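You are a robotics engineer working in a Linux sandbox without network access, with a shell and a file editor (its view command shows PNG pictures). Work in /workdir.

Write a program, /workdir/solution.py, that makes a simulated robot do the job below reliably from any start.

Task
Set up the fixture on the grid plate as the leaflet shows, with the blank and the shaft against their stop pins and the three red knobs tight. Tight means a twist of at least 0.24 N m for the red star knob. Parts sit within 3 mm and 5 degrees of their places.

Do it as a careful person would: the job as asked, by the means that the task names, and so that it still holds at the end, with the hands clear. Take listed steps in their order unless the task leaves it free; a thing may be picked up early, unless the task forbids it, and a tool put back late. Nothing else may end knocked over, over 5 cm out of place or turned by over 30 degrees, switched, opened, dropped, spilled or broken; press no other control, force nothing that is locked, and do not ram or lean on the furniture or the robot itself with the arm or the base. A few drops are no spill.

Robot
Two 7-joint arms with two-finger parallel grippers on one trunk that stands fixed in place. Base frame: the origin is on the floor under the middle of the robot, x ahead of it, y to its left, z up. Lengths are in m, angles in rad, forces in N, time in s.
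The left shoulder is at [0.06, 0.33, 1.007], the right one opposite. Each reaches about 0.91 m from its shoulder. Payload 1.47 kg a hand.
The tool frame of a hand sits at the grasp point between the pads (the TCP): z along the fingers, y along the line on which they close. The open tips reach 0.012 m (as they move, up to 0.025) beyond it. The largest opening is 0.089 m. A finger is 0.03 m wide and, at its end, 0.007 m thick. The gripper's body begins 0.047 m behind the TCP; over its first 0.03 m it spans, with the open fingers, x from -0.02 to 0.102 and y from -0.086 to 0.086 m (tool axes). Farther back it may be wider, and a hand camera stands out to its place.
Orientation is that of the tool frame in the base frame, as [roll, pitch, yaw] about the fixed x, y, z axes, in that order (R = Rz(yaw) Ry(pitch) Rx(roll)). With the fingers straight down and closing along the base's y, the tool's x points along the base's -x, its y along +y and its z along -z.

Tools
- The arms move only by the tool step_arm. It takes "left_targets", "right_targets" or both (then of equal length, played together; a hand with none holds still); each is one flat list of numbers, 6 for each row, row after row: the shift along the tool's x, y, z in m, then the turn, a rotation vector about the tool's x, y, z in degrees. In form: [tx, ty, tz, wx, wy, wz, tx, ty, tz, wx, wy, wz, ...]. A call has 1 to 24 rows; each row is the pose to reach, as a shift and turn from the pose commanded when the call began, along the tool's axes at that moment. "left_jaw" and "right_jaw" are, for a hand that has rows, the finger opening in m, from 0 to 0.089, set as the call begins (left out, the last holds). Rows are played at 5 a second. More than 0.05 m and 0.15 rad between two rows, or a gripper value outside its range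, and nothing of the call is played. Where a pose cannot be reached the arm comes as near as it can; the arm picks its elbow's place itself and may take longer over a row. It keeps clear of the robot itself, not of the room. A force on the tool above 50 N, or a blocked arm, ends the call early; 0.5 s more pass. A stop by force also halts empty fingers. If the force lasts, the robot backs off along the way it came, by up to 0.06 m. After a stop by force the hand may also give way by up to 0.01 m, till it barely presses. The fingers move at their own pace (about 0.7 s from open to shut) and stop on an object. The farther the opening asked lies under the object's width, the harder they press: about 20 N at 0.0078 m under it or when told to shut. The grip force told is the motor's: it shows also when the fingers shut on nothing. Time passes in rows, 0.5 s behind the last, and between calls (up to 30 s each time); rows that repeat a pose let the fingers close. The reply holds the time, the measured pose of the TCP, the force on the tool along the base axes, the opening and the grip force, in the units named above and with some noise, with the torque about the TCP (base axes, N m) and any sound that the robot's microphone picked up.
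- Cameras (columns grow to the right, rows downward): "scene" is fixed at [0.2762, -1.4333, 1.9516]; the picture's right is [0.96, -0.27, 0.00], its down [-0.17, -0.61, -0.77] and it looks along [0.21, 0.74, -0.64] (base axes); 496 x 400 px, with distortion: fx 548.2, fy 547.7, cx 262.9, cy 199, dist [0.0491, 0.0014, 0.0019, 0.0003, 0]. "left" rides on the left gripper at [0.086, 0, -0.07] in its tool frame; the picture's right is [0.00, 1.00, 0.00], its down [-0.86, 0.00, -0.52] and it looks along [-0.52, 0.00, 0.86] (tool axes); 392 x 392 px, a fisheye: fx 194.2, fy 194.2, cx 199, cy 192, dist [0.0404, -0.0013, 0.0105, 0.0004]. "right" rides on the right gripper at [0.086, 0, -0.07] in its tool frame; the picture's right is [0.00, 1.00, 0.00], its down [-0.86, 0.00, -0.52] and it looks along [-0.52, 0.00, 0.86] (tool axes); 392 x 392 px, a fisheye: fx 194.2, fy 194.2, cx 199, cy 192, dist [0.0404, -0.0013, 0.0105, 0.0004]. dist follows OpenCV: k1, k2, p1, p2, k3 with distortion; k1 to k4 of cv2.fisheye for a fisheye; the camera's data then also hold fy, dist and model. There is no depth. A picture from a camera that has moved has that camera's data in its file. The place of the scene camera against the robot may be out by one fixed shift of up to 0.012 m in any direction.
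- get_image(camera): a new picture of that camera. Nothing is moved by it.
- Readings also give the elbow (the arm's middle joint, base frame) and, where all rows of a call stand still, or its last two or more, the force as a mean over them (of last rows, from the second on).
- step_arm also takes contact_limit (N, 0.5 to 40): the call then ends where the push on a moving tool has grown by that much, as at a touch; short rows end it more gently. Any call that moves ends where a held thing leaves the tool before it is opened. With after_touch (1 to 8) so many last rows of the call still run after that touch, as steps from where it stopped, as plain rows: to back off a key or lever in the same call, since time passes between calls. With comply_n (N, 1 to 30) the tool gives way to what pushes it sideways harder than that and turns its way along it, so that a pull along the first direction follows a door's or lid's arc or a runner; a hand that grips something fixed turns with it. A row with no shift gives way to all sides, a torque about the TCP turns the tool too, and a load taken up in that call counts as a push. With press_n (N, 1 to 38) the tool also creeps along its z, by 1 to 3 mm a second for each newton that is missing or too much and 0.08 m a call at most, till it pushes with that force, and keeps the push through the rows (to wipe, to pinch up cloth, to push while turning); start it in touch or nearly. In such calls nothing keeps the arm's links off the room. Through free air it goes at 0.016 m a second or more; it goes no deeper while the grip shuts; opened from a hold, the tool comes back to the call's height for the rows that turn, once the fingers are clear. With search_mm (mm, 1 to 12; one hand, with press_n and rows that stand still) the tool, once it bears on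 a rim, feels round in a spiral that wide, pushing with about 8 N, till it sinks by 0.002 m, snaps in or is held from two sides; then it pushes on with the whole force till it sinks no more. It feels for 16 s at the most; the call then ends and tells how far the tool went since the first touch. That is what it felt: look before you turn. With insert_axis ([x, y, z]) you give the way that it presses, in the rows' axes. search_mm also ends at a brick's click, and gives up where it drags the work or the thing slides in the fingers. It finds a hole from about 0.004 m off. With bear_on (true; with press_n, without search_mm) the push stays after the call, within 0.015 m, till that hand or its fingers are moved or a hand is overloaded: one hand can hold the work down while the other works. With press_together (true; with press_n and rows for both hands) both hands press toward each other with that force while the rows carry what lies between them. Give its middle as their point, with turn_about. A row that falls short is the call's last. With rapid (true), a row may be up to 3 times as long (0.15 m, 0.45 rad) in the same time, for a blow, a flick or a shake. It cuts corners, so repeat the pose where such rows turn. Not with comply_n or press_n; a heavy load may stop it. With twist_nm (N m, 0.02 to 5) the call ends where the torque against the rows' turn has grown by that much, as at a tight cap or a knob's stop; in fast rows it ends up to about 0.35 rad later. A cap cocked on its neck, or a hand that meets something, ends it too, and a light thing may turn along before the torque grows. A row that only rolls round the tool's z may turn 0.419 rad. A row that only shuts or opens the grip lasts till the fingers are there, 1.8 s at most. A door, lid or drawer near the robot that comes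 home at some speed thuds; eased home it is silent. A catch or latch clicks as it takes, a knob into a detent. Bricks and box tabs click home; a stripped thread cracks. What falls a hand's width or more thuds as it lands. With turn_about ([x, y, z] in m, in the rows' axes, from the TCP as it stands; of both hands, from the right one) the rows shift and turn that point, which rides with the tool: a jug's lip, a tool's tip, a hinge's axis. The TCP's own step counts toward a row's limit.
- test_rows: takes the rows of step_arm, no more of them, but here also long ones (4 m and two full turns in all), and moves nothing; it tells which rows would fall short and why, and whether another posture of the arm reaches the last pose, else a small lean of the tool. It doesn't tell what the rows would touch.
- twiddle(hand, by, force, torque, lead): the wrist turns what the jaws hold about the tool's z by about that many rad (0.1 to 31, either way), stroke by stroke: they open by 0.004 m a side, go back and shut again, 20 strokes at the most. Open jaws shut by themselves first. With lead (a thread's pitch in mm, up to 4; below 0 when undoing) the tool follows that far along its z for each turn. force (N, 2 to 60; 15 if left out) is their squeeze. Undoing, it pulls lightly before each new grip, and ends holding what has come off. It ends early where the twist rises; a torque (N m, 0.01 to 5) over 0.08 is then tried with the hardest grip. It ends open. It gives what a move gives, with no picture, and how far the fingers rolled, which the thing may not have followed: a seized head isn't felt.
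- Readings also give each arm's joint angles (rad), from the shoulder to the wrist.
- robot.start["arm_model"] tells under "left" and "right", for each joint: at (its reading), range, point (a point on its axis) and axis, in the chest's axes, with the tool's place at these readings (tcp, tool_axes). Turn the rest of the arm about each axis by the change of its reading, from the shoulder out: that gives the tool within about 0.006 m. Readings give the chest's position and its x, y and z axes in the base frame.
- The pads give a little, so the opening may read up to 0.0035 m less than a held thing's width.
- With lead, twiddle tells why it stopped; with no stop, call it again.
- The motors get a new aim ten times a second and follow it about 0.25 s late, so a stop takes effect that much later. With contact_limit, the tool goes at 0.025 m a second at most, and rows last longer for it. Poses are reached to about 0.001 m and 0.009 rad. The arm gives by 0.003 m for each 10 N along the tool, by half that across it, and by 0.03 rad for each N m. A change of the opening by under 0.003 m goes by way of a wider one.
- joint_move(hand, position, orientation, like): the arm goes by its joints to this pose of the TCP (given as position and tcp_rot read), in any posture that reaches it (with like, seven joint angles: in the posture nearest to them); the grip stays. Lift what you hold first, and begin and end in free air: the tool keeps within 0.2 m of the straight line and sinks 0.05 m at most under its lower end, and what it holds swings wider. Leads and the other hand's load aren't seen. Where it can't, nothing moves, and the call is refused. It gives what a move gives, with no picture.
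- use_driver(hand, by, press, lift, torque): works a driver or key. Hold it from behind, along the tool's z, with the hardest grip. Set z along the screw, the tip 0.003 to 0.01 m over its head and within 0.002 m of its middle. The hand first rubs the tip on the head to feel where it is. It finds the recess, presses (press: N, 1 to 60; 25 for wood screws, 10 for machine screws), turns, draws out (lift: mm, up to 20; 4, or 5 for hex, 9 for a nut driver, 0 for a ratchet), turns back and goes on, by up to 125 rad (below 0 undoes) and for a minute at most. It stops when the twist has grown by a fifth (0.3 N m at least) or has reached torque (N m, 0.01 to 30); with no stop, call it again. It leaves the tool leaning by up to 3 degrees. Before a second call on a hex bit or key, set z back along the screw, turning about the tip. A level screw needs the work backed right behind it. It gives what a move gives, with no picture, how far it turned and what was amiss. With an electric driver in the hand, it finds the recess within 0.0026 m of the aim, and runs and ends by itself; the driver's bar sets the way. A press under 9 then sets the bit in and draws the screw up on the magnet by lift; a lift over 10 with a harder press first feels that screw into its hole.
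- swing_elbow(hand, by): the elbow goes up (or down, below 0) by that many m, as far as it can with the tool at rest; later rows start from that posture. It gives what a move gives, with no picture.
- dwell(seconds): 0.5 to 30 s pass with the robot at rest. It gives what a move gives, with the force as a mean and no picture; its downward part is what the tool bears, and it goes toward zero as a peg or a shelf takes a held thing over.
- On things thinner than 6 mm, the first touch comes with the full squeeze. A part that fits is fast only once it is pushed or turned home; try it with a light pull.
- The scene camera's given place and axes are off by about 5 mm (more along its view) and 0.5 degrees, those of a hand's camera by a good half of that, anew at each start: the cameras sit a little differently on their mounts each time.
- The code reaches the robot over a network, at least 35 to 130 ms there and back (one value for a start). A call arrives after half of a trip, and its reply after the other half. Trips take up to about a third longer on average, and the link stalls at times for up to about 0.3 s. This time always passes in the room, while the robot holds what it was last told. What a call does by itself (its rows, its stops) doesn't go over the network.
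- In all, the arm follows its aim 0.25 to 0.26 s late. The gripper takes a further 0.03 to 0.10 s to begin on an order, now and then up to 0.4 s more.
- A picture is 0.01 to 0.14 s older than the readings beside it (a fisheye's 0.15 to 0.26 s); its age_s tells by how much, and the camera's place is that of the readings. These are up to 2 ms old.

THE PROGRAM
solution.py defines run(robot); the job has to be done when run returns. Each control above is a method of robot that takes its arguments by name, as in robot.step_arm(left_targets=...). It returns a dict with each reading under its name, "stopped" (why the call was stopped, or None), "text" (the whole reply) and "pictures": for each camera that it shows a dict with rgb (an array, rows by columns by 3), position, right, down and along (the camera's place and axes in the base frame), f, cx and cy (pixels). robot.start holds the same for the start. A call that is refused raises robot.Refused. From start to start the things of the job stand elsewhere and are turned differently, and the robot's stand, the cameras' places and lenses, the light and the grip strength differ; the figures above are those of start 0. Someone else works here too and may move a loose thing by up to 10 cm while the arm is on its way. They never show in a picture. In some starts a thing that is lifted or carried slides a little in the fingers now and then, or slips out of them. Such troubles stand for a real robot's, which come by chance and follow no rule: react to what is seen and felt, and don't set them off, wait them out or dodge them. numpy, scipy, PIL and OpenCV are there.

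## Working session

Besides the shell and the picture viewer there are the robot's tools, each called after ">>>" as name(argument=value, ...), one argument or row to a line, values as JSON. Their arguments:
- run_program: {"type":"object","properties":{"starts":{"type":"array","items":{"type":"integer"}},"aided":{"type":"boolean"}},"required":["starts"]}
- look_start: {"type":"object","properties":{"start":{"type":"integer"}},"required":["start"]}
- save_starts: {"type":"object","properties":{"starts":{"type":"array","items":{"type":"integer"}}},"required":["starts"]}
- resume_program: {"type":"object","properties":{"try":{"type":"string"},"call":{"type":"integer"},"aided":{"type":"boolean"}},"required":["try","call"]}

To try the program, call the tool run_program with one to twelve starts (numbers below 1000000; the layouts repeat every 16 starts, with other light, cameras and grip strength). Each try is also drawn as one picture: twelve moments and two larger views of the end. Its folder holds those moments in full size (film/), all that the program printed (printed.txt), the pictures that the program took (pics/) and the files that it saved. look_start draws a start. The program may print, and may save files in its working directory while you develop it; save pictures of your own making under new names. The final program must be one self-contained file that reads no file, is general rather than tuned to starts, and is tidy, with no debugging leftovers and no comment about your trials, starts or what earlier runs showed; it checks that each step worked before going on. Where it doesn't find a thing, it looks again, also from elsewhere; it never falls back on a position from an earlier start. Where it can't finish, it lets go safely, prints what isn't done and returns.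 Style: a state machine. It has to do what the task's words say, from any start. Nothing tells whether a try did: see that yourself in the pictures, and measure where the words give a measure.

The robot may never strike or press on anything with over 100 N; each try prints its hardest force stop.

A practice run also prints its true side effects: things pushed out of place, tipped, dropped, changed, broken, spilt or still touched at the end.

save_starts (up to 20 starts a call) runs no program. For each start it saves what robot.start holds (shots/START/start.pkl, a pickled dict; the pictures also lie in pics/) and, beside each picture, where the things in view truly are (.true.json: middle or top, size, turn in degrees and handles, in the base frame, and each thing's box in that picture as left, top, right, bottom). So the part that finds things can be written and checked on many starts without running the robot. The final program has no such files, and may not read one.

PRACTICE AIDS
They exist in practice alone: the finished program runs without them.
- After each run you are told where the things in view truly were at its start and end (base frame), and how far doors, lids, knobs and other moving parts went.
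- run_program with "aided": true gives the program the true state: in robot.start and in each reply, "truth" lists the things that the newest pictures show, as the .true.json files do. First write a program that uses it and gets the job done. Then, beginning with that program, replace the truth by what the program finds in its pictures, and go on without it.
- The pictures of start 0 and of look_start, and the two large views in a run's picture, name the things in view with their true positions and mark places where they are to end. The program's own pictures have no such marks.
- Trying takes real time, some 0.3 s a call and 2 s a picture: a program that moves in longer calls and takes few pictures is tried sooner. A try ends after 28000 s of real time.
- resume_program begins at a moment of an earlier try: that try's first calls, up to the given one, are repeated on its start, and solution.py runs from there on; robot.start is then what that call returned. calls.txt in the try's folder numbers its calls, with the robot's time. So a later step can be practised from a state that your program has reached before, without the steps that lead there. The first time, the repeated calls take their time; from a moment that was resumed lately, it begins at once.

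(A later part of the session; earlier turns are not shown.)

```bash
cd /workdir; cat src/a_head.py; cat src/g_job.py
```

```text
"""Sets up the milling fixture on the grid plate, step by step as its leaflet shows.

The plate is found first, and its pattern of holes is used to calibrate the hand cameras. Parts are
found by fitting their outlines and colours to pictures. Each is carried low to its place, set down
by touch and looked at before the next step begins. A part that has been moved or has slipped is
searched for, stood up or slid free if need be, and taken again. The knobs are run down stroke by
stroke, then tightened until the wrist measures the twist.

Lengths are in metres; yaws, headings and tilts are in degrees. The state machine is the class Job.
"""
import contextlib
import functools
import itertools

import cv2
import numpy as np
from scipy.optimize import least_squares
from scipy.spatial.distance import cdist
from scipy.spatial.transform import Rotation

UP = np.array([0.0, 0.0, 1.0])
FLIP = np.diag([1.0, -1.0, -1.0])

# The leaflet's plan. Holes are (row, column) from the plate's middle: rows count away from
# the robot, columns to its left.
PITCH = 0.030
PAD_HOLES = [(1, 3), (0, 2), (-1, 3)]
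PIN_HOLES = [(3, -1), (2, 2), (1, 4), (-1, 4)]
POST_HOLES = [(3, 3), (0, -3), (-3, 3)]
VEE_HOLES = [(1, 0), (1, -2), (-1, 0), (-1, -2)]
STUDS = [(2, 3), (0, -2), (-2, 3)]
RINGS = {'red': PAD_HOLES, 'blue': PIN_HOLES, 'yellow': POST_HOLES}
PLUGS = [(i, j) for i in range(-3, 4) for j in range(-4, 5)
         if (i, j) not in PAD_HOLES + PIN_HOLES + POST_HOLES + VEE_HOLES + STUDS]


def unit(v):
    v = np.asarray(v, float)
    return v / np.maximum(np.linalg.norm(v, axis=-1, keepdims=True), 1e-12)


def turn(rotvec):
    return Rotation.from_rotvec(rotvec).as_matrix()


def yawed(degrees):
    return turn(np.radians(degrees) * UP)


def wrap(degrees, period=360.0):
    return (degrees + period / 2) % period - period / 2


class Pose:
    """A rigid frame: origin p and axes R (as columns)."""

    def __init__(self, p=(0, 0, 0), R=None):
        self.p = np.array(p, float)
        self.R = np.eye(3) if R is None else np.array(R, float)

    def __mul__(self, other):
        return Pose(self.p + self.R @ other.p, self.R @ other.R)

    def __call__(self, points):
        return np.asarray(points, float) @ self.R.T + self.p

    def inv(self):
        return Pose(-self.R.T @ self.p, self.R.T)

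    def shifted(self, by):
        return Pose(self.p + by, self.R)

    def turned(self, rotvec, about=None):
        R = turn(rotvec)
        about = self.p if about is None else about
        return Pose(about + R @ (self.p - about), R @ self.R)

    @property
    def yaw(self):
        return np.degrees(np.arctan2(self.R[1, 0], self.R[0, 0]))

    @property
    def tilt(self):
        return np.degrees(np.arccos(np.clip(self.R[2, 2], -1, 1)))


def flat(x, y, z, yaw=0.0):
    return Pose((x, y, z), yawed(yaw))


def hole(ij, z=0.0):
    return np.array([ij[0] * PITCH, ij[1] * PITCH, z])


# ---------------------------------------------------------------- the job

class Step:
    """One line of the leaflet: a kind of part and its place in the plate's frame."""

    def __init__(self, kind, place):
        self.kind, self.place = kind, place
        self.thing, self.tries, self.tight_rounds, self.twist = None, 0, 0, 0.0
        self.overtravel = SNUG * (2 if kind is SHAFT else 1)

    def is_done(self):
        return self.thing is not None and (self.kind is not KNOB or self.tight_rounds > 0)

    def __str__(self):
        row, column = np.round(self.place.p[:2] / PITCH).astype(int)
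        return f'the {self.kind.name} at row {row}, column {column}'


SHAFT_LEVEL = 0.0182
STEPS = ([(PAD, Pose(hole(ij))) for ij in PAD_HOLES] + [(PIN, Pose(hole(ij))) for ij in PIN_HOLES]
         + [(POST, Pose(hole(ij))) for ij in POST_HOLES] + [(VEE, Pose(hole((i, -1)))) for i in (1, -1)]
         + [(SHAFT, flat(0.012, -PITCH, SHAFT_LEVEL)), (BLANK, flat(0.002, 0.084, PAD.high[2]))]
         + [(STRAP, flat(*hole(ij, CLAMP_LEVEL), yaw)) for ij, yaw in zip(STUDS, (180, 90, 0))]
         + [(KNOB, Pose(hole(ij, CLAMP_LEVEL + STRAP.high[2]))) for ij in STUDS])
# No finger fits between the seated shaft and its stud, so the shaft is let go on the vees' far flank.
SHAFT_RELEASE = np.array([-0.005, 0.0055, 0.0055])
HEADROOM, BERTH, LOWEST_CARRY = 0.016, 0.014, 0.045
FREE_STEP, LADEN_STEP = 0.04, 0.016
# The work is pushed this far past the place where it would just touch its pins, which have some play.
SNUG = np.array([0.00055, 0.00055, 0.0])
THREAD, LEAD = 0.009, 0.00125
TIGHT, FIRM = 0.26, 0.31
SURE, LIKELY = 0.78, 0.62
TRIES_PER_STEP = 30

# How far a part may be off its place in the plate's frame, from and to, and turned by how many degrees.
TOLERANCES = {BLANK: ((-0.0003, -0.0004, -0.003), (0.0022, 0.0022, 0.002), 2.0),
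              SHAFT: ((-0.0005, -0.002, -0.002), (0.0020, 0.002, 0.002), 2.0),
              STRAP: ((-0.0024, -0.0024, -0.004), (0.0024, 0.0024, 0.003), 3.0),
              KNOB: ((-0.003, -0.003, -0.003), (0.003, 0.003, THREAD + 0.003), 8.0)}
PEG_TOLERANCE = ((-0.003, -0.003, -0.004), (0.003, 0.003, 0.004), 8.0)

# Where the hands look from: offset from the plate's middle, heading and tilt.
PLATE_LOOKS = {'right': [((-0.04, -0.02, 0.16), 20, 30), ((-0.06, 0.0, 0.14), -40, 10),
                         ((-0.06, -0.02, 0.14), 80, 10), ((-0.02, -0.02, 0.14), 20, 45)],
               'left': [((-0.04, 0.05, 0.16), -25, 30), ((-0.07, 0.07, 0.14), 30, 15),
                        ((-0.07, 0.07, 0.14), -85, 15), ((-0.02, 0.05, 0.14), -25, 45)]}
RACK_LOOKS = [((-0.08, 0.34, 0.16), 0, 28), ((-0.16, 0.30, 0.13), 0, 30),
              ((-0.12, 0.44, 0.16), 10, 25), ((-0.10, 0.22, 0.16), -10, 25)]
BENCH_LOOKS = [((-0.20, -0.26, 0.15), 0, 28), ((-0.18, -0.40, 0.15), 0, 28),
               ((0.02, -0.36, 0.15), -10, 30), ((0.0, -0.24, 0.15), 10, 30)]
# From the plate's middle: where the bench is searched, and where a part may be set down for a new grip.
SEARCH_AREAS = [(x, y, 0.0) for x in (-0.10, 0.10) for y in np.arange(-0.5, 0.55, 0.2)]
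SPOTS = [(-0.160, y, -PLATE_THICKNESS) for y in (0.0, 0.06, -0.06, 0.12)] + [
    (x, y, -PLATE_THICKNESS) for x in (-0.11, -0.02) for y in (-0.26, -0.36)]


class Job:
    """The state machine. Each state is a method that returns the next one; any Trouble leads to `recover`."""

    def __init__(self, robot):
        self.robot = robot
        self.arms = {name: Arm(robot, name) for name in ('right', 'left')}
        self.steps = [Step(*step) for step in STEPS]
        self.step = self.steps[0]
        self.furniture, self.stock, self.trail, self.phantoms, self.doubts = [], [], [], [], []
        self.plate = self.cradle = self.busy = self.move = self.held = self.stray = self.arrival = None
        self.calibrated = self.unsettled = False

    def run(self):
        state = self.unfold
        while state:
            print('==', state.__name__, self.step)  #D
            self.robot.tag = f'{state.__name__} {self.step.kind.name}'  #D
            try:
                state = state()
            except (Trouble, self.robot.Refused) as trouble:
                print(f'Trouble with {self.step}: {trouble}.')
                str(trouble) == 'drop' or builtins.print(int(self.robot.last['t']), state.__name__, self.step.kind.name[-5:], str(trouble)[:40])  #D
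                self.step.tries += 1
                state = self.recover if self.step.tries <= TRIES_PER_STEP else self.give_up

    # ---- what is where

    def things(self):
        return self.furniture + self.stock + [step.thing for step in self.steps if step.thing]

    def place(self, step):
        return self.plate * step.place

    def spots(self):
        return self.plate(SPOTS)

    def free_places(self, kind, things):
        """Where a part may be set down as it lies, with a cost for each."""
        if kind is SHAFT and self.cradle:
            return [(0.0, self.cradle * flat(0, 0, CRADLE_LEVEL, yaw)) for yaw in (0, 180)]
        return resting_places(kind, np.eye(3), self.spots(), things)

    def offset(self, step, thing):
        """How far a thing is from the step's place, along the plate's axes."""
        return (thing.pose.p - self.place(step).p) @ self.plate.R

    def is_near(self, thing):
        return any(np.linalg.norm((thing.centre - arm.shoulder)[:2]) < 0.90 for arm in self.arms.values())

    def is_in_place(self, step, thing):
        """A part that has been found in place before gets a little more leeway, for the pictures' scatter."""
        low, high, degrees = TOLERANCES.get(step.kind, PEG_TOLERANCE)
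        low, high = np.array([low, high]) + [[-0.0004], [0.0004]] * np.array(step.thing is not None)
        offset, kind = self.offset(step, thing), thing.kind
        turned = wrap(thing.pose.yaw - self.place(step).yaw, kind.period) if kind.period else 0.0
        tilt = abs(np.degrees(thing.pose.R[2, 0])) if kind is SHAFT else thing.pose.tilt
        print('offset', kind.name, offset * 1000, round(turned, 1), round(tilt, 1))  #D
        return (kind is step.kind and np.all((low <= offset) & (offset <= high))
                and abs(turned) <= degrees and tilt <= degrees + 2)

    def is_only_turned(self, step, thing):
        return self.is_in_place(step, Thing(step.kind, Pose(thing.pose.p, self.place(step).R)))

    def mate(self, step, kind):
        """The step that puts a kind of part on the same stud."""
        return next(other for other in self.steps
                    if other.kind is kind and np.allclose(other.place.p[:2], step.place.p[:2]))

    def holds(self):
        return self.held is not None and abs(self.move.arm.opening - self.move.grasp.width) < 0.004

    def expect_hold(self):
        if not self.holds():
            raise Trouble('the fingers do not hold it')

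    # ---- getting about

    def bulk(self, opening):
        """Points on the hand and on what it holds, in the tool frame."""
        points = hand_points(round(opening, 3))
        return np.vstack([points, self.held(self.move.grasp.kind.points)]) if self.held else points

    def clear_level(self, *poses):
        """The height of the tool at which hand and load, turned as in any of the poses, pass over everything."""
        tallest = max([self.plate.p[2] + STUD_HEIGHT] + [thing.top for thing in self.things()])
        return tallest + HEADROOM + max(-(self.bulk(0.03) @ pose.R.T)[:, 2].min() for pose in poses)

    def carrying_level(self, pose):
        """The height of the tool at which hand and load pass over what stands near a pose."""
        points = pose(self.bulk(self.move.grasp.width))
        tops = np.full(len(points), self.furniture[0].top + LOWEST_CARRY)
        for thing in self.things():
            near = thing.gap(points + np.outer(thing.centre[2] - points[:, 2], UP)) < BERTH
            tops[near] = np.maximum(tops[near], thing.top + HEADROOM)
        return pose.p[2] + (tops - points[:, 2]).max()

    def route(self, arm, goal):
        """The way to over the goal. A steep hand rights itself before it turns, and a load is kept low."""
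        level = self.clear_level(arm.pose, goal)
        ends = []
        for pose in (arm.pose, goal):
            pose = within_reach(arm, pose.shifted(max(level - pose.p[2], 0) * UP))
            heading, tilt, _ = lean_of(pose.R)
            ends.append([pose, within_reach(arm, Pose(pose.p, lean(heading, 25)))] if tilt > STEEP else [pose])
        if not self.held:
            return ends[0][int(arm.pose.p[2] > level - 0.003):] + ends[1][::-1]
        poses = [arm.pose] + arm.path(ends[0][1:] + ends[1][::-1], 0.012)
        rows = np.arange(len(poses))
        ramps = 0.010 * np.maximum(np.abs(rows[:, None] - rows) - 1, 0)
        levels = np.max([self.carrying_level(pose) for pose in poses] - ramps, axis=1)
        levels[0] = max(levels[0], arm.pose.p[2])
        return [within_reach(arm, Pose((*pose.p[:2], z), pose.R)) for pose, z in zip(poses, levels)]

    def park(self, arm):
        arm.go(*self.route(arm, arm.home), arm.home, rest=0, tolerance=0.05)
        with contextlib.suppress(self.robot.Refused):
            arm.unfold()

    def travel(self, arm, goal, jaw=None):
        """Takes a hand to the goal, with the other hand parked."""
        if self.busy not in (None, arm):
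            self.park(self.busy)
        self.busy = arm
        route, step = self.route(arm, goal), LADEN_STEP if self.held else FREE_STEP
        stopped = arm.follow(route, step, jaw, rest=3)
        if arm.is_wound():
            print('WOUND', arm.read('joint angles'))  #D
            self.park(arm)
        if stopped or not arm.is_at(route[-1], 0.004):
            arm.go(*self.route(arm, goal), step=step, jaw=jaw, rest=3)
        if not arm.is_at(goal, 0.004):
            arm.go(goal, step=0.02, rest=3)

    def look_from(self, arm, offset, heading, tilt):
        self.travel(arm, Pose(self.plate.p + offset, lean(heading, tilt)), jaw=0.089)
        return arm.look()

    def look_round(self, point):
        """Pictures of a spot from four sides."""
        arm = min(self.arms.values(), key=lambda a: np.linalg.norm(point - a.shoulder) - 0.06 * (a is self.busy))
        heading = bearing(arm, point)
        R = lean(heading, 12 if np.linalg.norm((point - arm.shoulder)[:2]) < 0.70 else 30)
        views = []
        for ahead, aside in ((-0.05, -0.08), (-0.12, 0), (-0.05, 0.08), (0, 0)):
            x, y, _ = point + yawed(heading) @ [ahead, aside, 0]
            tool = Pose((min(x, self.plate.p[0] + PLATE_HALF[0]), y, self.clear_level(Pose(R=R))), R)
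            self.travel(arm, within_reach(arm, tool, EASY_REACH), jaw=0.089)
            views.append(arm.look())
        return views

    def glimpse_plate(self):
        """The plate's rough pose: from the scene camera, or else from a hand passing high over the bench."""
        plate = None if self.step.tries else spot_plate(View(self.robot.start['pictures']['scene']))
        arm = self.busy = self.arms['right']
        for y in (-0.30, -0.10, 0.10):
            if plate is None:
                arm.go(Pose((0.60, y, arm.home.p[2]), lean(0, 25)), rest=3)
                plate = spot_plate(arm.look())
        if plate is None:
            raise Trouble('the grid plate is not to be seen')
        return plate

    def observe(self, step):
        """The step's part as pictures from all round show it at its place, or None."""
        place = self.place(step)
        pose, support = fit(step.kind, place, self.look_round(place.p), ALL_BUT_ROLL, (5, 4, 2.5, 1.5, 1.5))
        print('sits', round(support, 2))  #D
        self.robot.compare(Thing(step.kind, pose))  #D
        return Thing(step.kind, pose) if support > 0.35 else None

    def descend(self, arm, tool):
        """Lowers the open fingers round a part and shuts them."""
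        if arm.follow([tool], step=0.01, contact_limit=5):
            arm.snags.append(tool)
            raise Trouble('the fingers met something on the way down')
        arm.trim(tool)
        arm.grip(0)

    def rise(self, arm):
        arm.go(arm.pose.shifted(HOVER * UP), step=0.02, rest=3)
< truncated lines 332-562 >
...hed', (arm.pose.p - tool.p) * 1000)  #D
        self.expect_hold()
        if arm.pose.p[2] - tool.p[2] > 0.006:
            raise Trouble('it does not go home')

    def insert(self):
        self.sink(PEG_LENGTH)
        return self.release

    def slip_on(self):
        self.sink(STUD_HEIGHT - CLAMP_LEVEL)
        return self.release

    def lay_blank(self):
        """Lowers the blank to just over its pads, slides it up to the pins and sets it down."""
        arm, tool = self.move.arm, self.move.end * self.held.inv()
        x, y, _ = self.plate.R.T
        clear = tool.shifted(-0.002 * x - 0.003 * y)
        arm.go(Pose((*clear.p[:2], arm.pose.p[2]), clear.R))
        if arm.pose.p[2] - tool.p[2] > 0.006 and not self.lower(clear, 0.030):
            arm.feel((tool.p[2] + 0.002 - arm.pose.p[2]) * UP, 4)
        if arm.pose.p[2] - tool.p[2] > 0.010:
            raise Trouble('it met something on the way down')
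        for way in (y, x):
            arm.creep(tool.p + self.plate.R @ self.step.overtravel, way)
        print('blank', (arm.pose.p - tool.p) * 1000)  #D
        arm.feel(-0.006 * UP, 4, 0.001)
        print('blank', (arm.pose.p - tool.p) * 1000)  #D
        self.expect_hold()
        return self.release

    def lay_shaft(self):
        arm, tool = self.move.arm, self.move.end * self.held.inv()
        self.lower(tool, 0.045)
        arm.feel((tool.p[2] - 0.003 - arm.pose.p[2]) * UP, 4)
        print('down', (arm.pose.p - tool.p) * 1000)  #D
        self.expect_hold()
        if arm.pose.p[2] - tool.p[2] > 0.005:
            raise Trouble('it met something on the way down')
        self.held = None
        arm.grip(self.move.grasp.width + 0.004)
        arm.go(arm.pose.shifted(0.06 * UP), step=0.005)
        return self.push_shaft

    def push_shaft(self):
        """Pushes the shaft along its vees up to the stop pin, with the shut fingers."""
        arm, ahead = self.arms['right'], self.plate.R[:, 0]
        R = lean(self.plate.yaw, 25)
        end = self.place(self.step)([SHAFT.low[0] + self.step.overtravel[0], 0, SHAFT.middle])
        touch = Pose(end - R @ [FINGER_HALF_WIDTH, 0, tip_depth(0)], R)
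        start = touch.shifted(-0.016 * ahead)
        self.travel(arm, start.shifted(0.06 * UP), jaw=0)
        if arm.feel(-0.06 * UP, 4, 0.01):
            raise Trouble('there is no room behind it')
        arm.creep(touch.p, ahead)
        print('push', (arm.pose.p - touch.p) * 1000)  #D
        arm.go(start, start.shifted(0.06 * UP), rest=3)
        return self.check

    def set_down(self):
        """Sets the held part down on the bench, to take it anew."""
        arm, tool = self.move.arm, self.move.end * self.held.inv()
        if not self.lower(tool, 0.004):
            arm.feel(-0.007 * UP, 2.5, 0.001)
        print('down', (arm.pose.p - tool.p) * 1000)  #D
        self.held = None
        arm.grip(self.move.grasp.loose)
        self.rise(arm)
        self.move = None
        return self.search

    def release(self):
        self.held = None
        self.move.arm.grip(self.move.grasp.loose)
        self.rise(self.move.arm)
        return self.check_peg if self.step.kind.pegs else self.check

    def check_peg(self):
        """Looks whether the pegged part stands where it was put, which may be a halfway place."""
        kind, move, self.move = self.step.kind, self.move, None
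        pose, support = fit(kind, move.end, [move.arm.look()], floor=self.plate.p[2])
        print('placed', (pose.p - move.end.p) * 1000, round(support, 2))  #D
        if support < 0.4 or np.linalg.norm(pose.p - move.end.p) > 0.003:
            raise Trouble('it does not stand where it was put')
        if np.linalg.norm(move.end.p - self.place(self.step).p) < 0.001:
            return self.accept
        self.stock.append(Thing(kind, move.end))
        return self.choose

    def check(self):
        """Looks whether the work or a strap sits in its place, and goes on to right a small miss."""
        step, place, self.move = self.step, self.place(self.step), None
        thing = self.observe(step)
        if thing and self.is_in_place(step, thing):
            return self.accept
        step.tries += 1
        if thing and step.tries < TRIES_PER_STEP:
            miss = SNUG - self.offset(step, thing)
            if np.abs(miss).max() < 0.004:
                step.overtravel = np.clip(step.overtravel + np.minimum(0.6 * miss, SNUG), 0, 4 * SNUG)
            pushed = Thing(step.kind, thing.pose.shifted(miss[0] * self.plate.R[:, 0]))
            if step.kind is SHAFT and miss[0] > 0 and self.is_in_place(step, pushed):
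                return self.push_shaft
            if step.kind is STRAP and self.is_only_turned(step, thing):
                return self.square
        raise Trouble('it does not sit in its place')

    def accept(self):
        self.step.thing = Thing(self.step.kind, self.place(self.step))
        self.trail, self.phantoms = [], []
        self.unsettled |= all(bool(step.thing) == (step.kind is not KNOB) for step in self.steps)
        for arm in self.arms.values():
            arm.snags = []
        return self.choose

    def check_loose_parts(self):
        """The work or a strap that no knob holds yet may have been nudged since it was put in place."""
        clamped = [self.mate(step, STRAP) for step in self.steps if step.kind is KNOB and step.thing]
        for step in self.steps:
            loose = step not in clamped if step.kind is STRAP else step.kind in (SHAFT, BLANK) and not clamped
            if step.thing and loose:
                thing = self.observe(step)
                if not (thing and self.is_in_place(step, thing)):
                    self.step, step.thing, self.trail = step, None, [self.place(step).p]
                    return self.check
        self.unsettled = False
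        return self.choose

    def square(self):
        """Turns a strap that sits askew on its stud back into line, by closing the fingers on one of its ends."""
        step, place, knob = self.step, self.place(self.step), self.mate(self.step, KNOB)
        self.move = plan_squaring(self.arms.values(), place, [t for t in self.things() if t is not step.thing])
        if self.move.grasp is None:
            raise Trouble('there is no room to set it straight')
        arm, tool = self.move.arm, place * self.move.grasp.tool
        print('square', arm.name, lean_of(tool.R), self.move.grasp.tool.p, self.move.cost)  #D
        self.travel(arm, tool.shifted(HOVER * UP), jaw=self.move.grasp.open)
        self.descend(arm, tool)
        arm.grip(self.move.grasp.open)
        self.rise(arm)
        if knob.thing:
            self.step = knob
            return self.run_down
        return self.check

    # ---- states: the knobs

    def stroke(self, arm, tool, sweep, height):
        """Turns the gripped knob through the sweep, down along its thread. True once it has seated."""
        rows = [(stance * tool).shifted((height - LEAD * SWEEP_STEP * k / 360) * UP) for k, stance in enumerate(sweep)]
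        stopped = arm.play(rows[1:] + rows[-1:], origin=rows[0], twist_nm=0.15)
        print('stroke', stopped)  #D
        return bool(stopped)

    def knob_grasp(self):
        """The arm, grasp and sweep for turning the step's knob on its stud."""
        arm, things = self.arms['right'], [thing for thing in self.things() if thing is not self.step.thing]
        options = [(cost, grasp, grasp.sweep(arm, self.place(self.step), things)) for cost, grasp in grasps(KNOB)]
        _, grasp, sweep = min(options, key=lambda option: option[0] + 20 / (len(option[2]) + 0.1))
        if len(sweep) < 6:
            raise Trouble('there is no room to turn it')
        return arm, grasp, sweep

    def screw_on(self):
        """Sets the knob on its stud, starts it on the thread, and tries with a light pull that it has caught."""
        arm, tool = self.move.arm, self.held.inv()
        sweep = self.move.grasp.sweep(arm, self.place(self.step), self.things())
        for _ in range(2):
            if not self.lower(sweep[0] * tool, THREAD + 0.003) and not arm.feel(-0.008 * UP, 4, 0.001):
                raise Trouble('it did not meet its stud')
            height = (arm.pose * self.held).p[2] - sweep[0].p[2]
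            print('down', height, len(sweep))  #D
            self.stroke(arm, tool, sweep, height)
            self.expect_hold()
            before = arm.pose
            arm.feel(0.003 * UP, 5, 0.001)
            caught = arm.pose.p[2] - before.p[2] < 0.0015
            print('pull', caught, (arm.pose.p - before.p) * 1000, arm.force)  #D
            if caught:
                self.held = None
                arm.grip(self.move.grasp.open + 0.002)
                self.rise(arm)
                return self.run_down
            arm.go(arm.pose.shifted(0.010 * UP))
        raise Trouble('it does not catch the thread')

    def run_down(self):
        """Turns the knob, stroke by stroke, till it seats on the strap."""
        arm, grasp, sweep = self.knob_grasp()
        self.move = Move(0.0, arm, grasp)
        drop = LEAD * SWEEP_STEP * (len(sweep) - 1) / 360
        back = [(stance * grasp.tool).shifted(drop * UP) for stance in sweep[::-1]]
        self.travel(arm, back[-1].shifted(HOVER * UP), jaw=grasp.open + 0.002)
        self.descend(arm, back[-1])
        for count in range(int(1.5 * THREAD / drop)):
            if abs(arm.opening - grasp.width) > 0.004:
                raise Trouble('the fingers did not close on it')
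            seated = self.stroke(arm, grasp.tool, sweep, drop)
            arm.grip(grasp.open + 0.002)
            if seated:
                print('turns', (count + 1) * drop / LEAD)  #D
                self.rise(arm)
                return self.accept
            arm.play(back[1:] + back[-1:], origin=back[0].shifted(-drop * UP))
            if not arm.is_at(back[-1], 0.002):
                arm.trim(back[-1])
            arm.grip(0)
        raise Trouble('it does not seat')

    def loosen(self):
        """Eases the knob over the step's strap by one stroke."""
        strap, self.step = self.step, self.mate(self.step, KNOB)
        self.step.tight_rounds = 0
        arm, grasp, sweep = self.knob_grasp()
        self.move = Move(0.0, arm, grasp)
        rows = [stance * grasp.tool for stance in sweep[::-1]]
        self.travel(arm, rows[0].shifted(HOVER * UP), jaw=grasp.open + 0.002)
        self.descend(arm, rows[0])
        arm.play(rows[1:] + rows[-1:], origin=rows[0])
        arm.grip(grasp.open + 0.002)
        self.rise(arm)
        self.step = strap
        return self.square

    def choose_knob(self):
        """Goes round the knobs twice, since tightening one clamp can ease another."""
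        self.step = min((step for step in self.steps if step.kind is KNOB), key=lambda step: step.tight_rounds)
        return self.tighten if self.step.tight_rounds < 2 else self.inspect

    def tighten(self):
        """Turns the seated knob on degree by degree, till the wrist feels a firm twist."""
        step, (arm, grasp, sweep) = self.step, self.knob_grasp()
        self.move = Move(0.0, arm, grasp)
        tool = sweep[max(len(sweep) // 2 - 5, 0)] * grasp.tool
        self.travel(arm, tool.shifted(HOVER * UP), jaw=grasp.open + 0.002)
        self.descend(arm, tool)
        twists, step.twist = [0.0], 0.0
        while len(twists) < min(80, SWEEP_STEP * (len(sweep) - 1)) and step.twist < FIRM:
            twists.append(arm.nudge(-1.0, self.place(step).p))
            step.twist = max(step.twist, min(twists[-2:]))
        print('twists', np.round(twists, 2).tolist(), arm.read('grasp_force'))  #D
        arm.grip(grasp.open + 0.002)
        self.rise(arm)
        if step.twist < TIGHT:
            step.thing, step.tight_rounds, self.trail = None, 0, [self.place(step).p]
            raise Trouble('it is not tight')
        step.tight_rounds += 1
        return self.choose

    # ---- states: when something has gone wrong, and the end

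    def recover(self):
        """Gets the hand clear. A part still in it is set down for a new grip; any other is looked for."""
        if not self.calibrated:
            return self.unfold
        arm, move = self.busy, self.move
        self.unsettled = True
        if self.holds() and not arm.feel(0.025 * UP, 12, 0.005):
            things = self.things()
            R = np.eye(3) if move.end.tilt < 45 else turn(np.pi / 2 * Y)
            places = self.free_places(move.grasp.kind, things) if move.end.tilt < 45 else resting_places(
                move.grasp.kind, R, self.spots(), things)
            _, end = best_place(arm, move.grasp, places, things)
            if end:
                move.end, self.arrival = end, self.set_down
                return self.carry
        if self.held:
            self.trail.append((arm.pose * self.held).p)
        self.held = self.move = None
        if move and move.arm is arm:
            arm.grip(max(arm.opening, move.grasp.loose))
        arm.feel(max(self.clear_level(arm.pose) - arm.pose.p[2], 0) * UP, 15, 0.01)
        if arm.is_wound():
            self.park(arm)
        return self.search if self.trail and not self.stray and not self.step.thing else self.choose

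    def inspect(self):
        """A last look at the straps and the work. A strap that has turned under its knob is set straight."""
        self.doubts = []
        for step in self.steps[::-1]:
            if step.kind in (SHAFT, BLANK, STRAP):
                thing = self.observe(step)
                if thing and self.is_in_place(step, thing):
                    continue
                step.tries += 4
                if thing and step.kind is STRAP and self.is_only_turned(step, thing) and step.tries < TRIES_PER_STEP:
                    self.step = step
                    return self.loosen
                self.doubts.append(step)
        return self.finish

    def give_up(self):
        """Lowers a part that is still held till it rests on something, and lets go."""
        arm = self.busy
        with contextlib.suppress(Trouble, self.robot.Refused):
            if self.holds():
                arm.feel((self.furniture[0].top - arm.pose.p[2]) * UP, 4, 0.005)
            if self.move:
                self.held = None
                arm.grip(max(arm.opening, self.move.grasp.loose))
                self.rise(arm)
        return self.finish

    def finish(self):
        with contextlib.suppress(Trouble, self.robot.Refused):
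            if self.busy and self.plate:
                self.park(self.busy)
        left = [str(step) for step in self.steps if not step.is_done() or step in self.doubts]
        twists = ', '.join(f'{step.twist:.2f}' for step in self.steps if step.kind is KNOB)
        print(f'Not done: {"; ".join(left)}.' if left else f'The fixture is set up; the knobs hold {twists} N m.')
        builtins.print('left', len(left), left[:2], 'twists', twists)  #D


def run(robot):
    Job(robot).run()
```

```bash
cd /workdir; sed -n 240,470p src/g_job.py
```

```text
    # ---- states: getting to know the bench

    def unfold(self):
        for arm in self.arms.values():
            arm.unfold()
        return self.find_plate

    def find_plate(self):
        """Finds the plate, and with its pattern of holes the true places of the hand cameras."""
        self.plate = self.glimpse_plate()
        views = {name: [self.look_from(arm, *look) for look in PLATE_LOOKS[name]] for name, arm in self.arms.items()}
        guesses = list(filter(None, map(spot_plate, itertools.chain(*views.values())))) or [self.plate]
        guesses.append(flat(*np.median([[*guess.p, guess.yaw] for guess in guesses], 0)))
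        mounts = {name: arm.mount for name, arm in self.arms.items()}
        self.plate, mounts, match = max((calibrate(views, guess, mounts) for guess in guesses), key=lambda c: c[2])
        print('plate', self.plate.p, self.plate.yaw, match)  #D
        if match < 0.8:
            raise Trouble('the grid plate does not match its pictures')
        for name, mount in mounts.items():
            self.arms[name].mount = mount
        foot = self.plate.shifted(-PLATE_THICKNESS * UP)
        self.furniture = [Thing(BENCH, foot), Thing(PLATE, foot)]
        self.furniture += [Thing(PLATE_CLAMP, foot * flat(0, side * 0.1555, 0)) for side in (-1, 1)]
        self.furniture += [Thing(STUD, self.plate * Pose(hole(ij))) for ij in STUDS]
        self.calibrated = True
        return self.survey_bench

    def survey_bench(self):
        """Finds the loose parts beside the plate."""
        views = [self.look_from(self.arms['right'], *look) for look in BENCH_LOOKS]
        low, high = self.plate([(-0.24, -0.62, 0), (0.28, -0.07, 0)])
        self.stock = [thing for thing in self.stock if thing.kind.upright.pegs or thing is self.stray]
        for kind in (BLANK, SHAFT, KNOB, STRAP):
            wanted = (sum(step.kind is kind and not step.thing for step in self.steps)
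                      - sum(thing.kind.upright is kind for thing in self.stock))
            for merit, thing in seek(kind, views, low, high, self.things(), fallen=False)[:wanted] if wanted else []:
                print('found', kind.name, thing.pose.p, thing.pose.yaw, merit)  #D
                if merit > LIKELY:
                    self.stock.append(thing)
                    if kind is SHAFT and self.cradle is None:
                        self.cradle = flat(*thing.pose.p[:2], self.furniture[0].top, thing.pose.yaw)
                        self.furniture.append(Thing(CRADLE, self.cradle))
        return self.choose

    def survey_rack(self):
        """Finds the rack, and with it the parts in its slots. Each new try adds a picture from elsewhere."""
        views = [self.look_from(self.arms['left'], *look) for look in RACK_LOOKS[:2 + self.step.tries]]
        low, high = self.plate([(-0.27, 0.13, 0), (0.18, 0.63, 0)])
        fits = [fit(RACK, pose, views) for _, pose in hunt(RACK, self.furniture[0].top, views, low, high, 3)]
        rack, support = max(fits, key=lambda fitted: fitted[1], default=(None, 0.0))
        print('rack', rack and (rack.p, rack.yaw), support)  #D
        if support < 0.5:
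            raise Trouble('the rack is not to be seen')
        rack = flat(*rack.p, wrap(rack.yaw, 180))
        self.furniture.append(Thing(RACK, rack))
        self.stock += [Thing(kind, rack * flat(*xy, RACK_THICKNESS)) for kind, xy in RACK_SLOTS]
        return self.choose

    def search(self):
        """Looks for the step's part: first where it was last, then ever farther over the bench."""
        step, place = self.step, self.place(self.step)
        near = self.trail[-1] if self.trail else place.p
        areas = sorted(self.plate(SEARCH_AREAS), key=lambda area: np.linalg.norm(area - near))
        best, searched = (LIKELY, None), []
        for count, area in enumerate(self.trail[::-1] + areas, 1):
            if any(np.linalg.norm((area - other)[:2]) < 0.05 for other in searched):
                continue
            searched.append(area)
            views = self.look_round(area)
            likely = [Thing(step.kind, place)] if np.linalg.norm((area - place.p)[:2]) < 0.1 else []
            sightings = seek(step.kind, views, area - 0.13, area + 0.13, self.things(), likely)
            for merit, thing in [rated for rated in sightings if self.is_near(rated[1])][:2]:
                print('maybe', thing.centre, round(merit, 2), np.round(thing.note, 2))  #D
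                if merit < LIKELY - 0.1 or best[0] > SURE:
                    break
                spot = thing.centre
                close = views if np.linalg.norm((spot - area)[:2]) < 0.04 else self.look_round(spot)
                for merit, thing in seek(step.kind, close, spot - 0.02, spot + 0.02, self.things(), [thing])[:1]:
                    print('close', [(round(m, 2), ([t.kind.upright] + t.kind.upright.fallen).index(t.kind), round(t.pose.tilt)) for m, t in seek.rated[:6]], np.round(thing.note, 2))  #D
                    merit -= 0.1 * sum(np.linalg.norm(thing.centre - phantom) < 0.01 for phantom in self.phantoms)
                    best = max(best, (merit, thing), key=lambda rated: rated[0])
            if best[0] > SURE - 0.07 * (count == len(self.trail)):
                break
        thing = best[1]
        if thing is None:
            step.tries += TRIES_PER_STEP // 3
            raise Trouble('it is nowhere to be seen')
        print('FOUND', thing.kind.name, ([step.kind] + step.kind.fallen).index(thing.kind), thing.centre, round(thing.pose.yaw), round(thing.pose.tilt), round(best[0], 2))  #D
        self.robot.compare(thing)  #D
        self.trail = [thing.centre]
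        if self.is_in_place(step, thing):
            return self.run_down if step.kind is KNOB else self.accept
        self.stray = thing
        self.stock.append(thing)
        return self.survey_bench if step.tries % 4 == 3 and not step.kind.pegs else self.choose

    # ---- states: moving a part

    def choose(self):
        self.move = None
        if not any(thing.kind is RACK for thing in self.furniture):
            return self.survey_rack
        step = next((step for step in self.steps if not step.thing), None)
        if step is None:
            return self.choose_knob
        if self.unsettled and not self.stray and step.kind in (STRAP, KNOB):
            return self.check_loose_parts
        self.step = step
        return self.plan if any(thing.kind.upright is step.kind for thing in self.stock) else self.search

    def plan(self):
        """Chooses the next move: to the part's place if that can be done, or else one that prepares it."""
        self.step.tries += 1
        if self.step.tries > TRIES_PER_STEP:
            return self.give_up
        kind, place, things, arms = self.step.kind, self.place(self.step), self.things(), self.arms.values()
        sources = [self.stray] if self.stray else [thing for thing in self.stock if thing.kind is kind]
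        others = [thing for thing in things if thing is not sources[0]]
        upright, level = sources[0].kind is kind, sources[0].pose.tilt < 8
        move, self.arrival = Move(), {BLANK: self.lay_blank, SHAFT: self.lay_shaft, STRAP: self.slip_on,
                                      KNOB: self.screw_on}.get(kind, self.insert)
        if upright and level:
            release = place.shifted(self.plate.R @ SHAFT_RELEASE) if kind is SHAFT else place
            move = plan_fitting(arms, sources, release, things)
            for other in self.steps:
                if move.cost > 4 and kind.pegs and other.kind is kind and other is not self.step and not other.thing:
                    first = plan_fitting(arms, sources, self.place(other), things)
                    first.cost += 1.5 + plan_fitting(arms, [Thing(kind, self.place(other))], place, things).cost
                    move = min(move, first, key=lambda m: m.cost)
        elif level:
            move, self.arrival = plan_roll(arms, sources[0], self.spots(), others), self.set_down
        if move.pick_cost > (3.5 if upright else 1.5):
            fetch = plan_fetch(arms, sources[0], self.free_places(sources[0].kind, others), others)
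            if fetch.cost + 0.5 < move.cost:
                move, self.arrival = fetch, self.set_down
        if move.cost > 14:
            drag = plan_drag(arms, sources[0], others)
            if drag.cost + 10 < move.cost:
                move, self.arrival = drag, self.drag
        if move.cost == np.inf:
            self.stock.remove(sources[0])
            self.stray, self.trail = None, [sources[0].centre]
            self.phantoms.append(sources[0].centre)
            raise Trouble('there is no way to take hold of it')
        self.move = move
        print('plan', round(move.cost, 2), self.arrival.__name__, move.arm.name, np.round(lean_of((move.start * move.grasp.tool).R)), np.round(lean_of((move.end * move.grasp.tool).R)), round(move.grasp.width, 4), move.start.p, move.end.p)  #D
        return self.approach

    def approach(self):
        """Hovers over the part and makes sure that it is still there."""
        move, arm, kind = self.move, self.move.arm, self.move.thing.kind
        hover = (move.start * move.grasp.tool).shifted(HOVER * UP)
        wide = min(move.grasp.open + 0.02, 0.089)
        self.travel(arm, hover, wide if crowding(hover, wide, self.things()) < 1 else move.grasp.open)
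        view = arm.look()
        pose, support = fit(kind, move.start, [view], floor=move.start.p[2] if kind.pegs else -np.inf)
        merit, shift = 0.6 * support + 0.4 * likeness(kind, pose, [view]), np.linalg.norm(pose.p - move.start.p)
        print('refit', (pose.p - move.start.p) * 1000, round(pose.yaw - move.start.yaw, 1), round(support, 2), round(merit, 2))  #D
        is_stray, self.stray = move.thing is self.stray, None
        self.stock.remove(move.thing)
        self.trail = [move.thing.centre]
        if not is_stray and (support < 0.4 or merit < 0.55 or shift > 0.004):
            self.move = None
            return self.search
        if not is_stray and not kind.pegs:
            move.start = pose
        return self.drag if self.arrival == self.drag else self.pick

    def drag(self):
        """Sets the fingertips on a part that they cannot get round, and slides it to where they can."""
        move, arm = self.move, self.move.arm
        tool = move.start * move.grasp.tool
        arm.go(tool.shifted(0.035 * UP), jaw=move.grasp.width)
        arm.follow([tool.shifted(-0.008 * UP)], step=0.005, contact_limit=3)
        print('touch', (arm.pose.p - tool.p) * 1000)  #D
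        if abs(arm.pose.p[2] - tool.p[2]) > 0.006:
            arm.snags.append(tool)
            raise Trouble('the fingers did not come down on it')
        arm.wipe(move.end.p - move.start.p, 7)
        arm.feel(HOVER * UP, 15, 0.005)
        self.move, self.trail = None, [move.end(move.thing.kind.middle * UP)]
        return self.search

    def pick(self):
        move, arm = self.move, self.move.arm
        tool = move.start * move.grasp.tool
        arm.go(tool.shifted(0.035 * UP), jaw=move.grasp.open)
        self.descend(arm, tool)
        print('width', arm.opening, (arm.pose.p - tool.p) * 1000)  #D
        if not -0.0025 < arm.opening - move.grasp.width < 0.004:
            if arm.opening < 0.003:
                self.phantoms.append(move.thing.centre)
            else:
                arm.snags.append(tool)
            raise Trouble('the fingers did not close on it')
        meant = move.grasp.tool.inv()
        self.held = meant.shifted(((arm.pose.inv() * move.start).p - meant.p) * [1, 0, 1])
        if (self.arrival == self.lay_blank and np.linalg.norm(move.start.p - move.end.p) < 0.008
                and angle_between(move.start, move.end) < 8):
            return self.lay_blank
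        arm.go(arm.pose.shifted(0.02 * UP), step=0.008, rest=0)
        self.expect_hold()
        return self.carry

    def carry(self):
        move, arm = self.move, self.move.arm
        tool = move.end * self.held.inv()
        self.travel(arm, tool.shifted((self.carrying_level(tool) - tool.p[2]) * UP))
        self.expect_hold()
        self.trail.append(move.end.p)
        self.robot.in_hand(self)  #D
        return self.arrival

    def lower(self, tool, height):
        """Brings the held part down to a height over a pose of the tool. True if it met something before."""
        arm = self.move.arm
        if arm.follow([tool.shifted(height * UP)], step=0.005, contact_limit=5):
            return True
        arm.trim(tool.shifted(height * UP))
        return False

    def sink(self, entry):
        """Lowers the held part into or over its mate, which it meets `entry` above its place."""
        arm, tool = self.move.arm, self.move.end * self.held.inv()
        if not self.lower(tool, entry + 0.002):
            arm.feel(-(entry + 0.004) * UP, 7)
        print('sink', (arm.pose.p - tool.p) * 1000)  #D
        if arm.pose.p[2] - tool.p[2] > 0.006:
            arm.search(10, 4)
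            print('searched', (arm.pose.p - tool.p) * 1000)  #D
```

```bash
cd /workdir; cat src/e_arm.py; cat e12.py; grep -n "SWEEP" src/*.py
```

```text
# ---------------------------------------------------------------- the arms

class Trouble(Exception):
    """A step did not go as meant."""


def lean(yaw, tilt, roll=0.0):
    """Tool axes with the fingers tilted from straight down toward the heading yaw (degrees).

    The hand camera is then on the far, raised side.
    """
    return Rotation.from_euler('ZYX', [yaw, -tilt, roll], degrees=True).as_matrix() @ FLIP


def lean_of(R):
    yaw, pitch, roll = Rotation.from_matrix(R @ FLIP).as_euler('ZYX', degrees=True)
    return np.array([yaw, -pitch, roll])


def angle_between(a, b):
    return np.degrees(Rotation.from_matrix(a.R @ b.R.T).magnitude())


def floats(values):
    return [float(v) for v in values]


class Arm:
    """One arm with its gripper and camera."""

    def __init__(self, robot, name):
        self.robot, self.name = robot, name
        self.side = 1 if name == 'left' else -1
        self.reading = robot.start
        self.shoulder = np.array(robot.start['chest position']) + robot.start['arm_model'][name]['point'][0]
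        self.home = Pose(self.shoulder + [0.55, 0.20 * self.side, -0.02], lean(10 * self.side, 12))
        self.given_mount = self.mount = None
        self.snags = []

    def read(self, what):
        return self.reading[f'{self.name}_{what}']

    @property
    def pose(self):
        return Pose(self.read('position'), Rotation.from_euler('xyz', self.read('tcp_rot')).as_matrix())

    @property
    def opening(self):
        return self.read('opening')

    @property
    def force(self):
        return np.array(self.read('wrist_force'))

    @property
    def torque(self):
        return np.array(self.read('ft_torque'))

    def play(self, poses, jaw=None, origin=None, **options):
        """One step_arm call through the poses. Returns why it was stopped, or None.

        A hand that holds something fast is not quite where it was told to be; origin is that told pose.
        """
        rows = [(origin or self.pose).inv() * pose for pose in poses]
        options[f'{self.name}_targets'] = floats(np.concatenate(
            [np.r_[row.p, Rotation.from_matrix(row.R).as_rotvec(degrees=True)] for row in rows]))
        if jaw is not None:
            options[f'{self.name}_jaw'] = float(np.clip(jaw, 0, 0.089))
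        self.reading = self.robot.step_arm(**options)
        if 'left the tool' in (self.reading['stopped'] or ''):
            raise Trouble('it slipped out of the fingers')
        return self.reading['stopped']

    def path(self, goals, step):
        """Rows along straight lines through the goals, easing in and out of each."""
        poses, start = [], self.pose
        for goal in goals:
            a, b = lean_of(start.R), lean_of(goal.R)
            size = max(np.linalg.norm(goal.p - start.p) / step, np.abs(b - a).sum() / 8, 1e-6)
            shares = np.ones(int(np.ceil(size)) + (size > 1.5))
            if size > 1.5:
                shares[[0, -1]] = 0.5
            poses += [Pose(start.p + t * (goal.p - start.p), lean(*(a + t * (b - a))))
                      for t in np.cumsum(shares) / shares.sum()]
            start = goal
        return poses

    def follow(self, goals, step=0.04, jaw=None, rest=2, **options):
        """Moves through the goals. Returns why it was stopped, or None."""
        poses = self.path(goals, step)
        poses += poses[-1:] * rest
        while len(poses) > 24:
            stopped = self.play(poses[:21] + poses[20:21], jaw, **options)
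            if stopped or not self.is_at(poses[20], 0.008):
                return stopped or 'fell short'
            poses = poses[21:]
        return self.play(poses, jaw, **options)

    def is_at(self, goal, tolerance):
        return np.linalg.norm(self.pose.p - goal.p) < tolerance and angle_between(self.pose, goal) < 3

    def go(self, *goals, tolerance=0.004, **options):
        """Moves through free air."""
        stopped = self.follow(goals, **options)
        if not stopped and not self.is_at(goals[-1], tolerance - 0.001):
            stopped = self.follow(goals[-1:], **options)
        if stopped or not self.is_at(goals[-1], tolerance):
            raise Trouble(f'the {self.name} arm did not get through: {stopped or "out of reach"}')

    def trim(self, goal):
        """Takes out the last fraction of a millimetre, by the tool's own readings. Height matters least."""
        for tolerance in np.linspace(0.00025, 0.0006, 7):
            error = np.linalg.norm((self.pose.p - goal.p) * [1, 1, 0.3])
            askew = angle_between(self.pose, goal) > 0.7
            if error < tolerance and not askew:
                break
            self.go(goal if askew else Pose(goal.p, self.pose.R))

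    def feel(self, shift, limit, step=0.004):
        """Moves by the shift, or till the push has grown by the limit. True if it met something."""
        return bool(self.follow([self.pose.shifted(shift)], step, contact_limit=limit))

    def creep(self, point, way):
        """Pushes gently along a way till the TCP is level with the point, or meets firm resistance."""
        for _ in range(4):
            rest = (point - self.pose.p) @ way
            shift = (rest - 0.0008 if rest > 0.0015 else rest) * way
            if rest < 0.0002 or self.feel(shift, 6, 0.001) or self.force @ way < -5:
                break

    def search(self, force, width):
        """Presses straight down and feels round for a hole."""
        self.play([self.pose] * 3, press_n=force, search_mm=width, insert_axis=floats(self.pose.R.T @ -UP))

    def wipe(self, shift, force):
        """Presses straight down while moving by the shift."""
        rows = [self.pose] * 3 + self.path([self.pose.shifted(shift)], 0.004)
        self.play(rows + rows[-1:], press_n=force, insert_axis=floats(self.pose.R.T @ -UP))

    def nudge(self, degrees, axis):
        """Turns on by a little about an upright axis. Returns the twist about it that the hand then meets."""
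        self.play([self.pose.turned(np.radians(degrees) * UP, axis)])
        return -np.sign(degrees) * (self.torque + np.cross(self.pose.p - axis, self.force))[2]

    def grip(self, opening):
        self.play([self.pose] * 2, jaw=opening)

    def is_wound(self):
        """True if the arm has drifted into a posture in which a rolling joint may soon meet its end."""
        return np.any(np.abs(self.read('joint angles'))[[0, 2, 4, 6]] > [1.6, 1.6, 2.2, 2.7])

    def unfold(self):
        """Goes home by the joints, into the elbow-up posture with the wrist in the middle of its range."""
        self.reading = self.robot.joint_move(hand=self.name, position=floats(self.home.p),
                                             orientation=floats(Rotation.from_matrix(self.home.R).as_euler('xyz')),
                                             like=[-0.35 * self.side, 0.3, 0.0, 1.7, 0.0, 1.1, -0.15 * self.side])

    def look(self):
        """A picture from the hand's camera; the arm should have come to rest."""
        picture = self.robot.get_image(camera=self.name)['pictures'][self.name]
        if self.mount is None:
            self.given_mount = self.mount = self.pose.inv() * camera_pose(picture)
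        return View(picture, camera_pose(picture) * self.given_mount.inv(), self.mount, self.opening)
# dev: blank group only; far knob tightened with several grasps, drift and knob angle measured
VARIANTS = [('right', 30, None, 0.005), ('left', 25, None, 0.005), ('right', 25, 0.012, 0.002), ('left', 30, 0.010, 0.002),
            ('right', 40, None, 0.005), ('left', 25, 0.004, 0.011)]
def lobes(centre, views, z=0.020):
    ang = np.arange(84) * 2 * np.pi / 84; rad = np.arange(0.013, 0.0215, 0.0004)
    pts = centre + z * UP + rad[:, None, None] * np.stack([np.cos(ang), np.sin(ang), 0 * ang], -1)
    out = []
    for v in views:
        uv = v.project(pts)
        if v.sees(uv).all(): out.append(np.mean(colourfulness(sample(v.rgb, uv), 'red').sum(0) * 0.4 * np.exp(7j * ang)) * 2)
    x = max(out, key=abs, default=0j)
    return np.degrees(np.angle(x)) / 7 % (360 / 7), abs(x)
class TestJob(Job):
    def __init__(s, robot):
        super().__init__(robot); s.first = int(round(abs(robot.start['left_position'][0]) * 1e4)) % len(VARIANTS); s.line = []; s.done = 0
    def survey_rack(s):
        nxt = super().survey_rack()
        s.steps = [st for st in s.steps if st.place.p[1] > 0.03]; s.step = s.steps[0]
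        return nxt
    def choose(s):
        if s.robot.last['t'] > 2300: return s.give_up
        return super().choose()
    def measure(s, what):
        place = s.plate * flat(0.002, 0.084, PAD.high[2]); V = s.look_round(place.p)
        pose, sup = fit(BLANK, place, V, ALL_BUT_ROLL, (5, 4, 2.5, 1.5, 1.5))
        t = 'M %-18s %s t%4d blank (%4.1f %4.1f %4.1f) %4.1f' % (what, s.busy.name[0], s.robot.last['t'], *((pose.p - place.p) * 1000), pose.yaw - place.yaw)
        for st in s.steps:
            if st.kind is STRAP:
                sp = s.place(st); p2, sup = fit(STRAP, sp, V, ALL_BUT_ROLL, (5, 4, 2.5, 1.5, 1.5))
                t += ' | strap (%4.1f %4.1f) %4.1f' % (*((p2.p - sp.p)[:2] * 1000), wrap(p2.yaw - sp.yaw, 360))
        print(t + ' | lobes %.1f %.2f' % lobes(s.place(s.step).p, V))
        return pose.yaw - place.yaw
    def choose_knob(s):
        far, near = s.steps[-2:]
        if near.tight_rounds == 0: s.step = near; return s.tighten
        s.step = far
        if s.done == len(VARIANTS): builtins.print('; '.join(s.line)); return s.finish
        name, tilt, back, height = v = VARIANTS[(s.first + s.done) % len(VARIANTS)]; s.done += 1; print('VARIANT', v)
        arm, place = s.arms[name], s.place(far); things = [t for t in s.things() if t is not far.thing]
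        grasp = Grasp(KNOB, 0, tilt, [-(back or setback(tilt)), 0, height], 0.035); s.move = Move(0.0, arm, grasp)
        middle = bearing(arm, place.p)
        def take(yaw):
            tool = flat(*place.p, yaw) * grasp.tool
            s.travel(arm, tool.shifted(HOVER * UP), jaw=grasp.open + 0.002)
            print('hover lobes %.1f %.2f' % lobes(place.p, [arm.look()]))
            s.descend(arm, tool)
        def leave():
            arm.grip(grasp.open + 0.002); s.rise(arm); print('hover lobes %.1f %.2f' % lobes(place.p, [arm.look()]))
        if s.done > 1:
            take(middle - 17); print('undo', [round(float(arm.nudge(3.0, place.p)), 2) for _ in range(11)]); leave()
        s.busy is arm or s.travel(arm, (flat(*place.p, middle) * grasp.tool).shifted(HOVER * UP))
        a = s.measure('before')
        take(middle + 18); T = []; O = []
        for _ in range(36): T.append(round(float(arm.nudge(-1.0, place.p)), 2)); O.append(int(round(arm.opening * 1e4)) - 350)
        print('twists', T, arm.read('grasp_force')); print('opens', O); leave()
        b = s.measure('after'); s.line.append('%s%d %.1f' % (name[0], tilt, b - a)); far.tight_rounds = 1
        return s.choose
def run(robot):
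    try: TestJob(Spy(robot)).run()
    except Exception:
        import traceback; print(traceback.format_exc()); builtins.print(traceback.format_exc()[-300:])
src/f_plan.py:11:SWEEP_STEP = 7.5
src/f_plan.py:125:        stances = [flat(*seat.p, middle + yaw) for yaw in SWEEP_STEP * np.arange(11, -12, -1)]
src/g_job.py:619:        rows = [(stance * tool).shifted((height - LEAD * SWEEP_STEP * k / 360) * UP) for k, stance in enumerate(sweep)]
src/g_job.py:660:        drop = LEAD * SWEEP_STEP * (len(sweep) - 1) / 360
src/g_job.py:707:        while len(twists) < min(80, SWEEP_STEP * (len(sweep) - 1)) and step.twist < FIRM:
```

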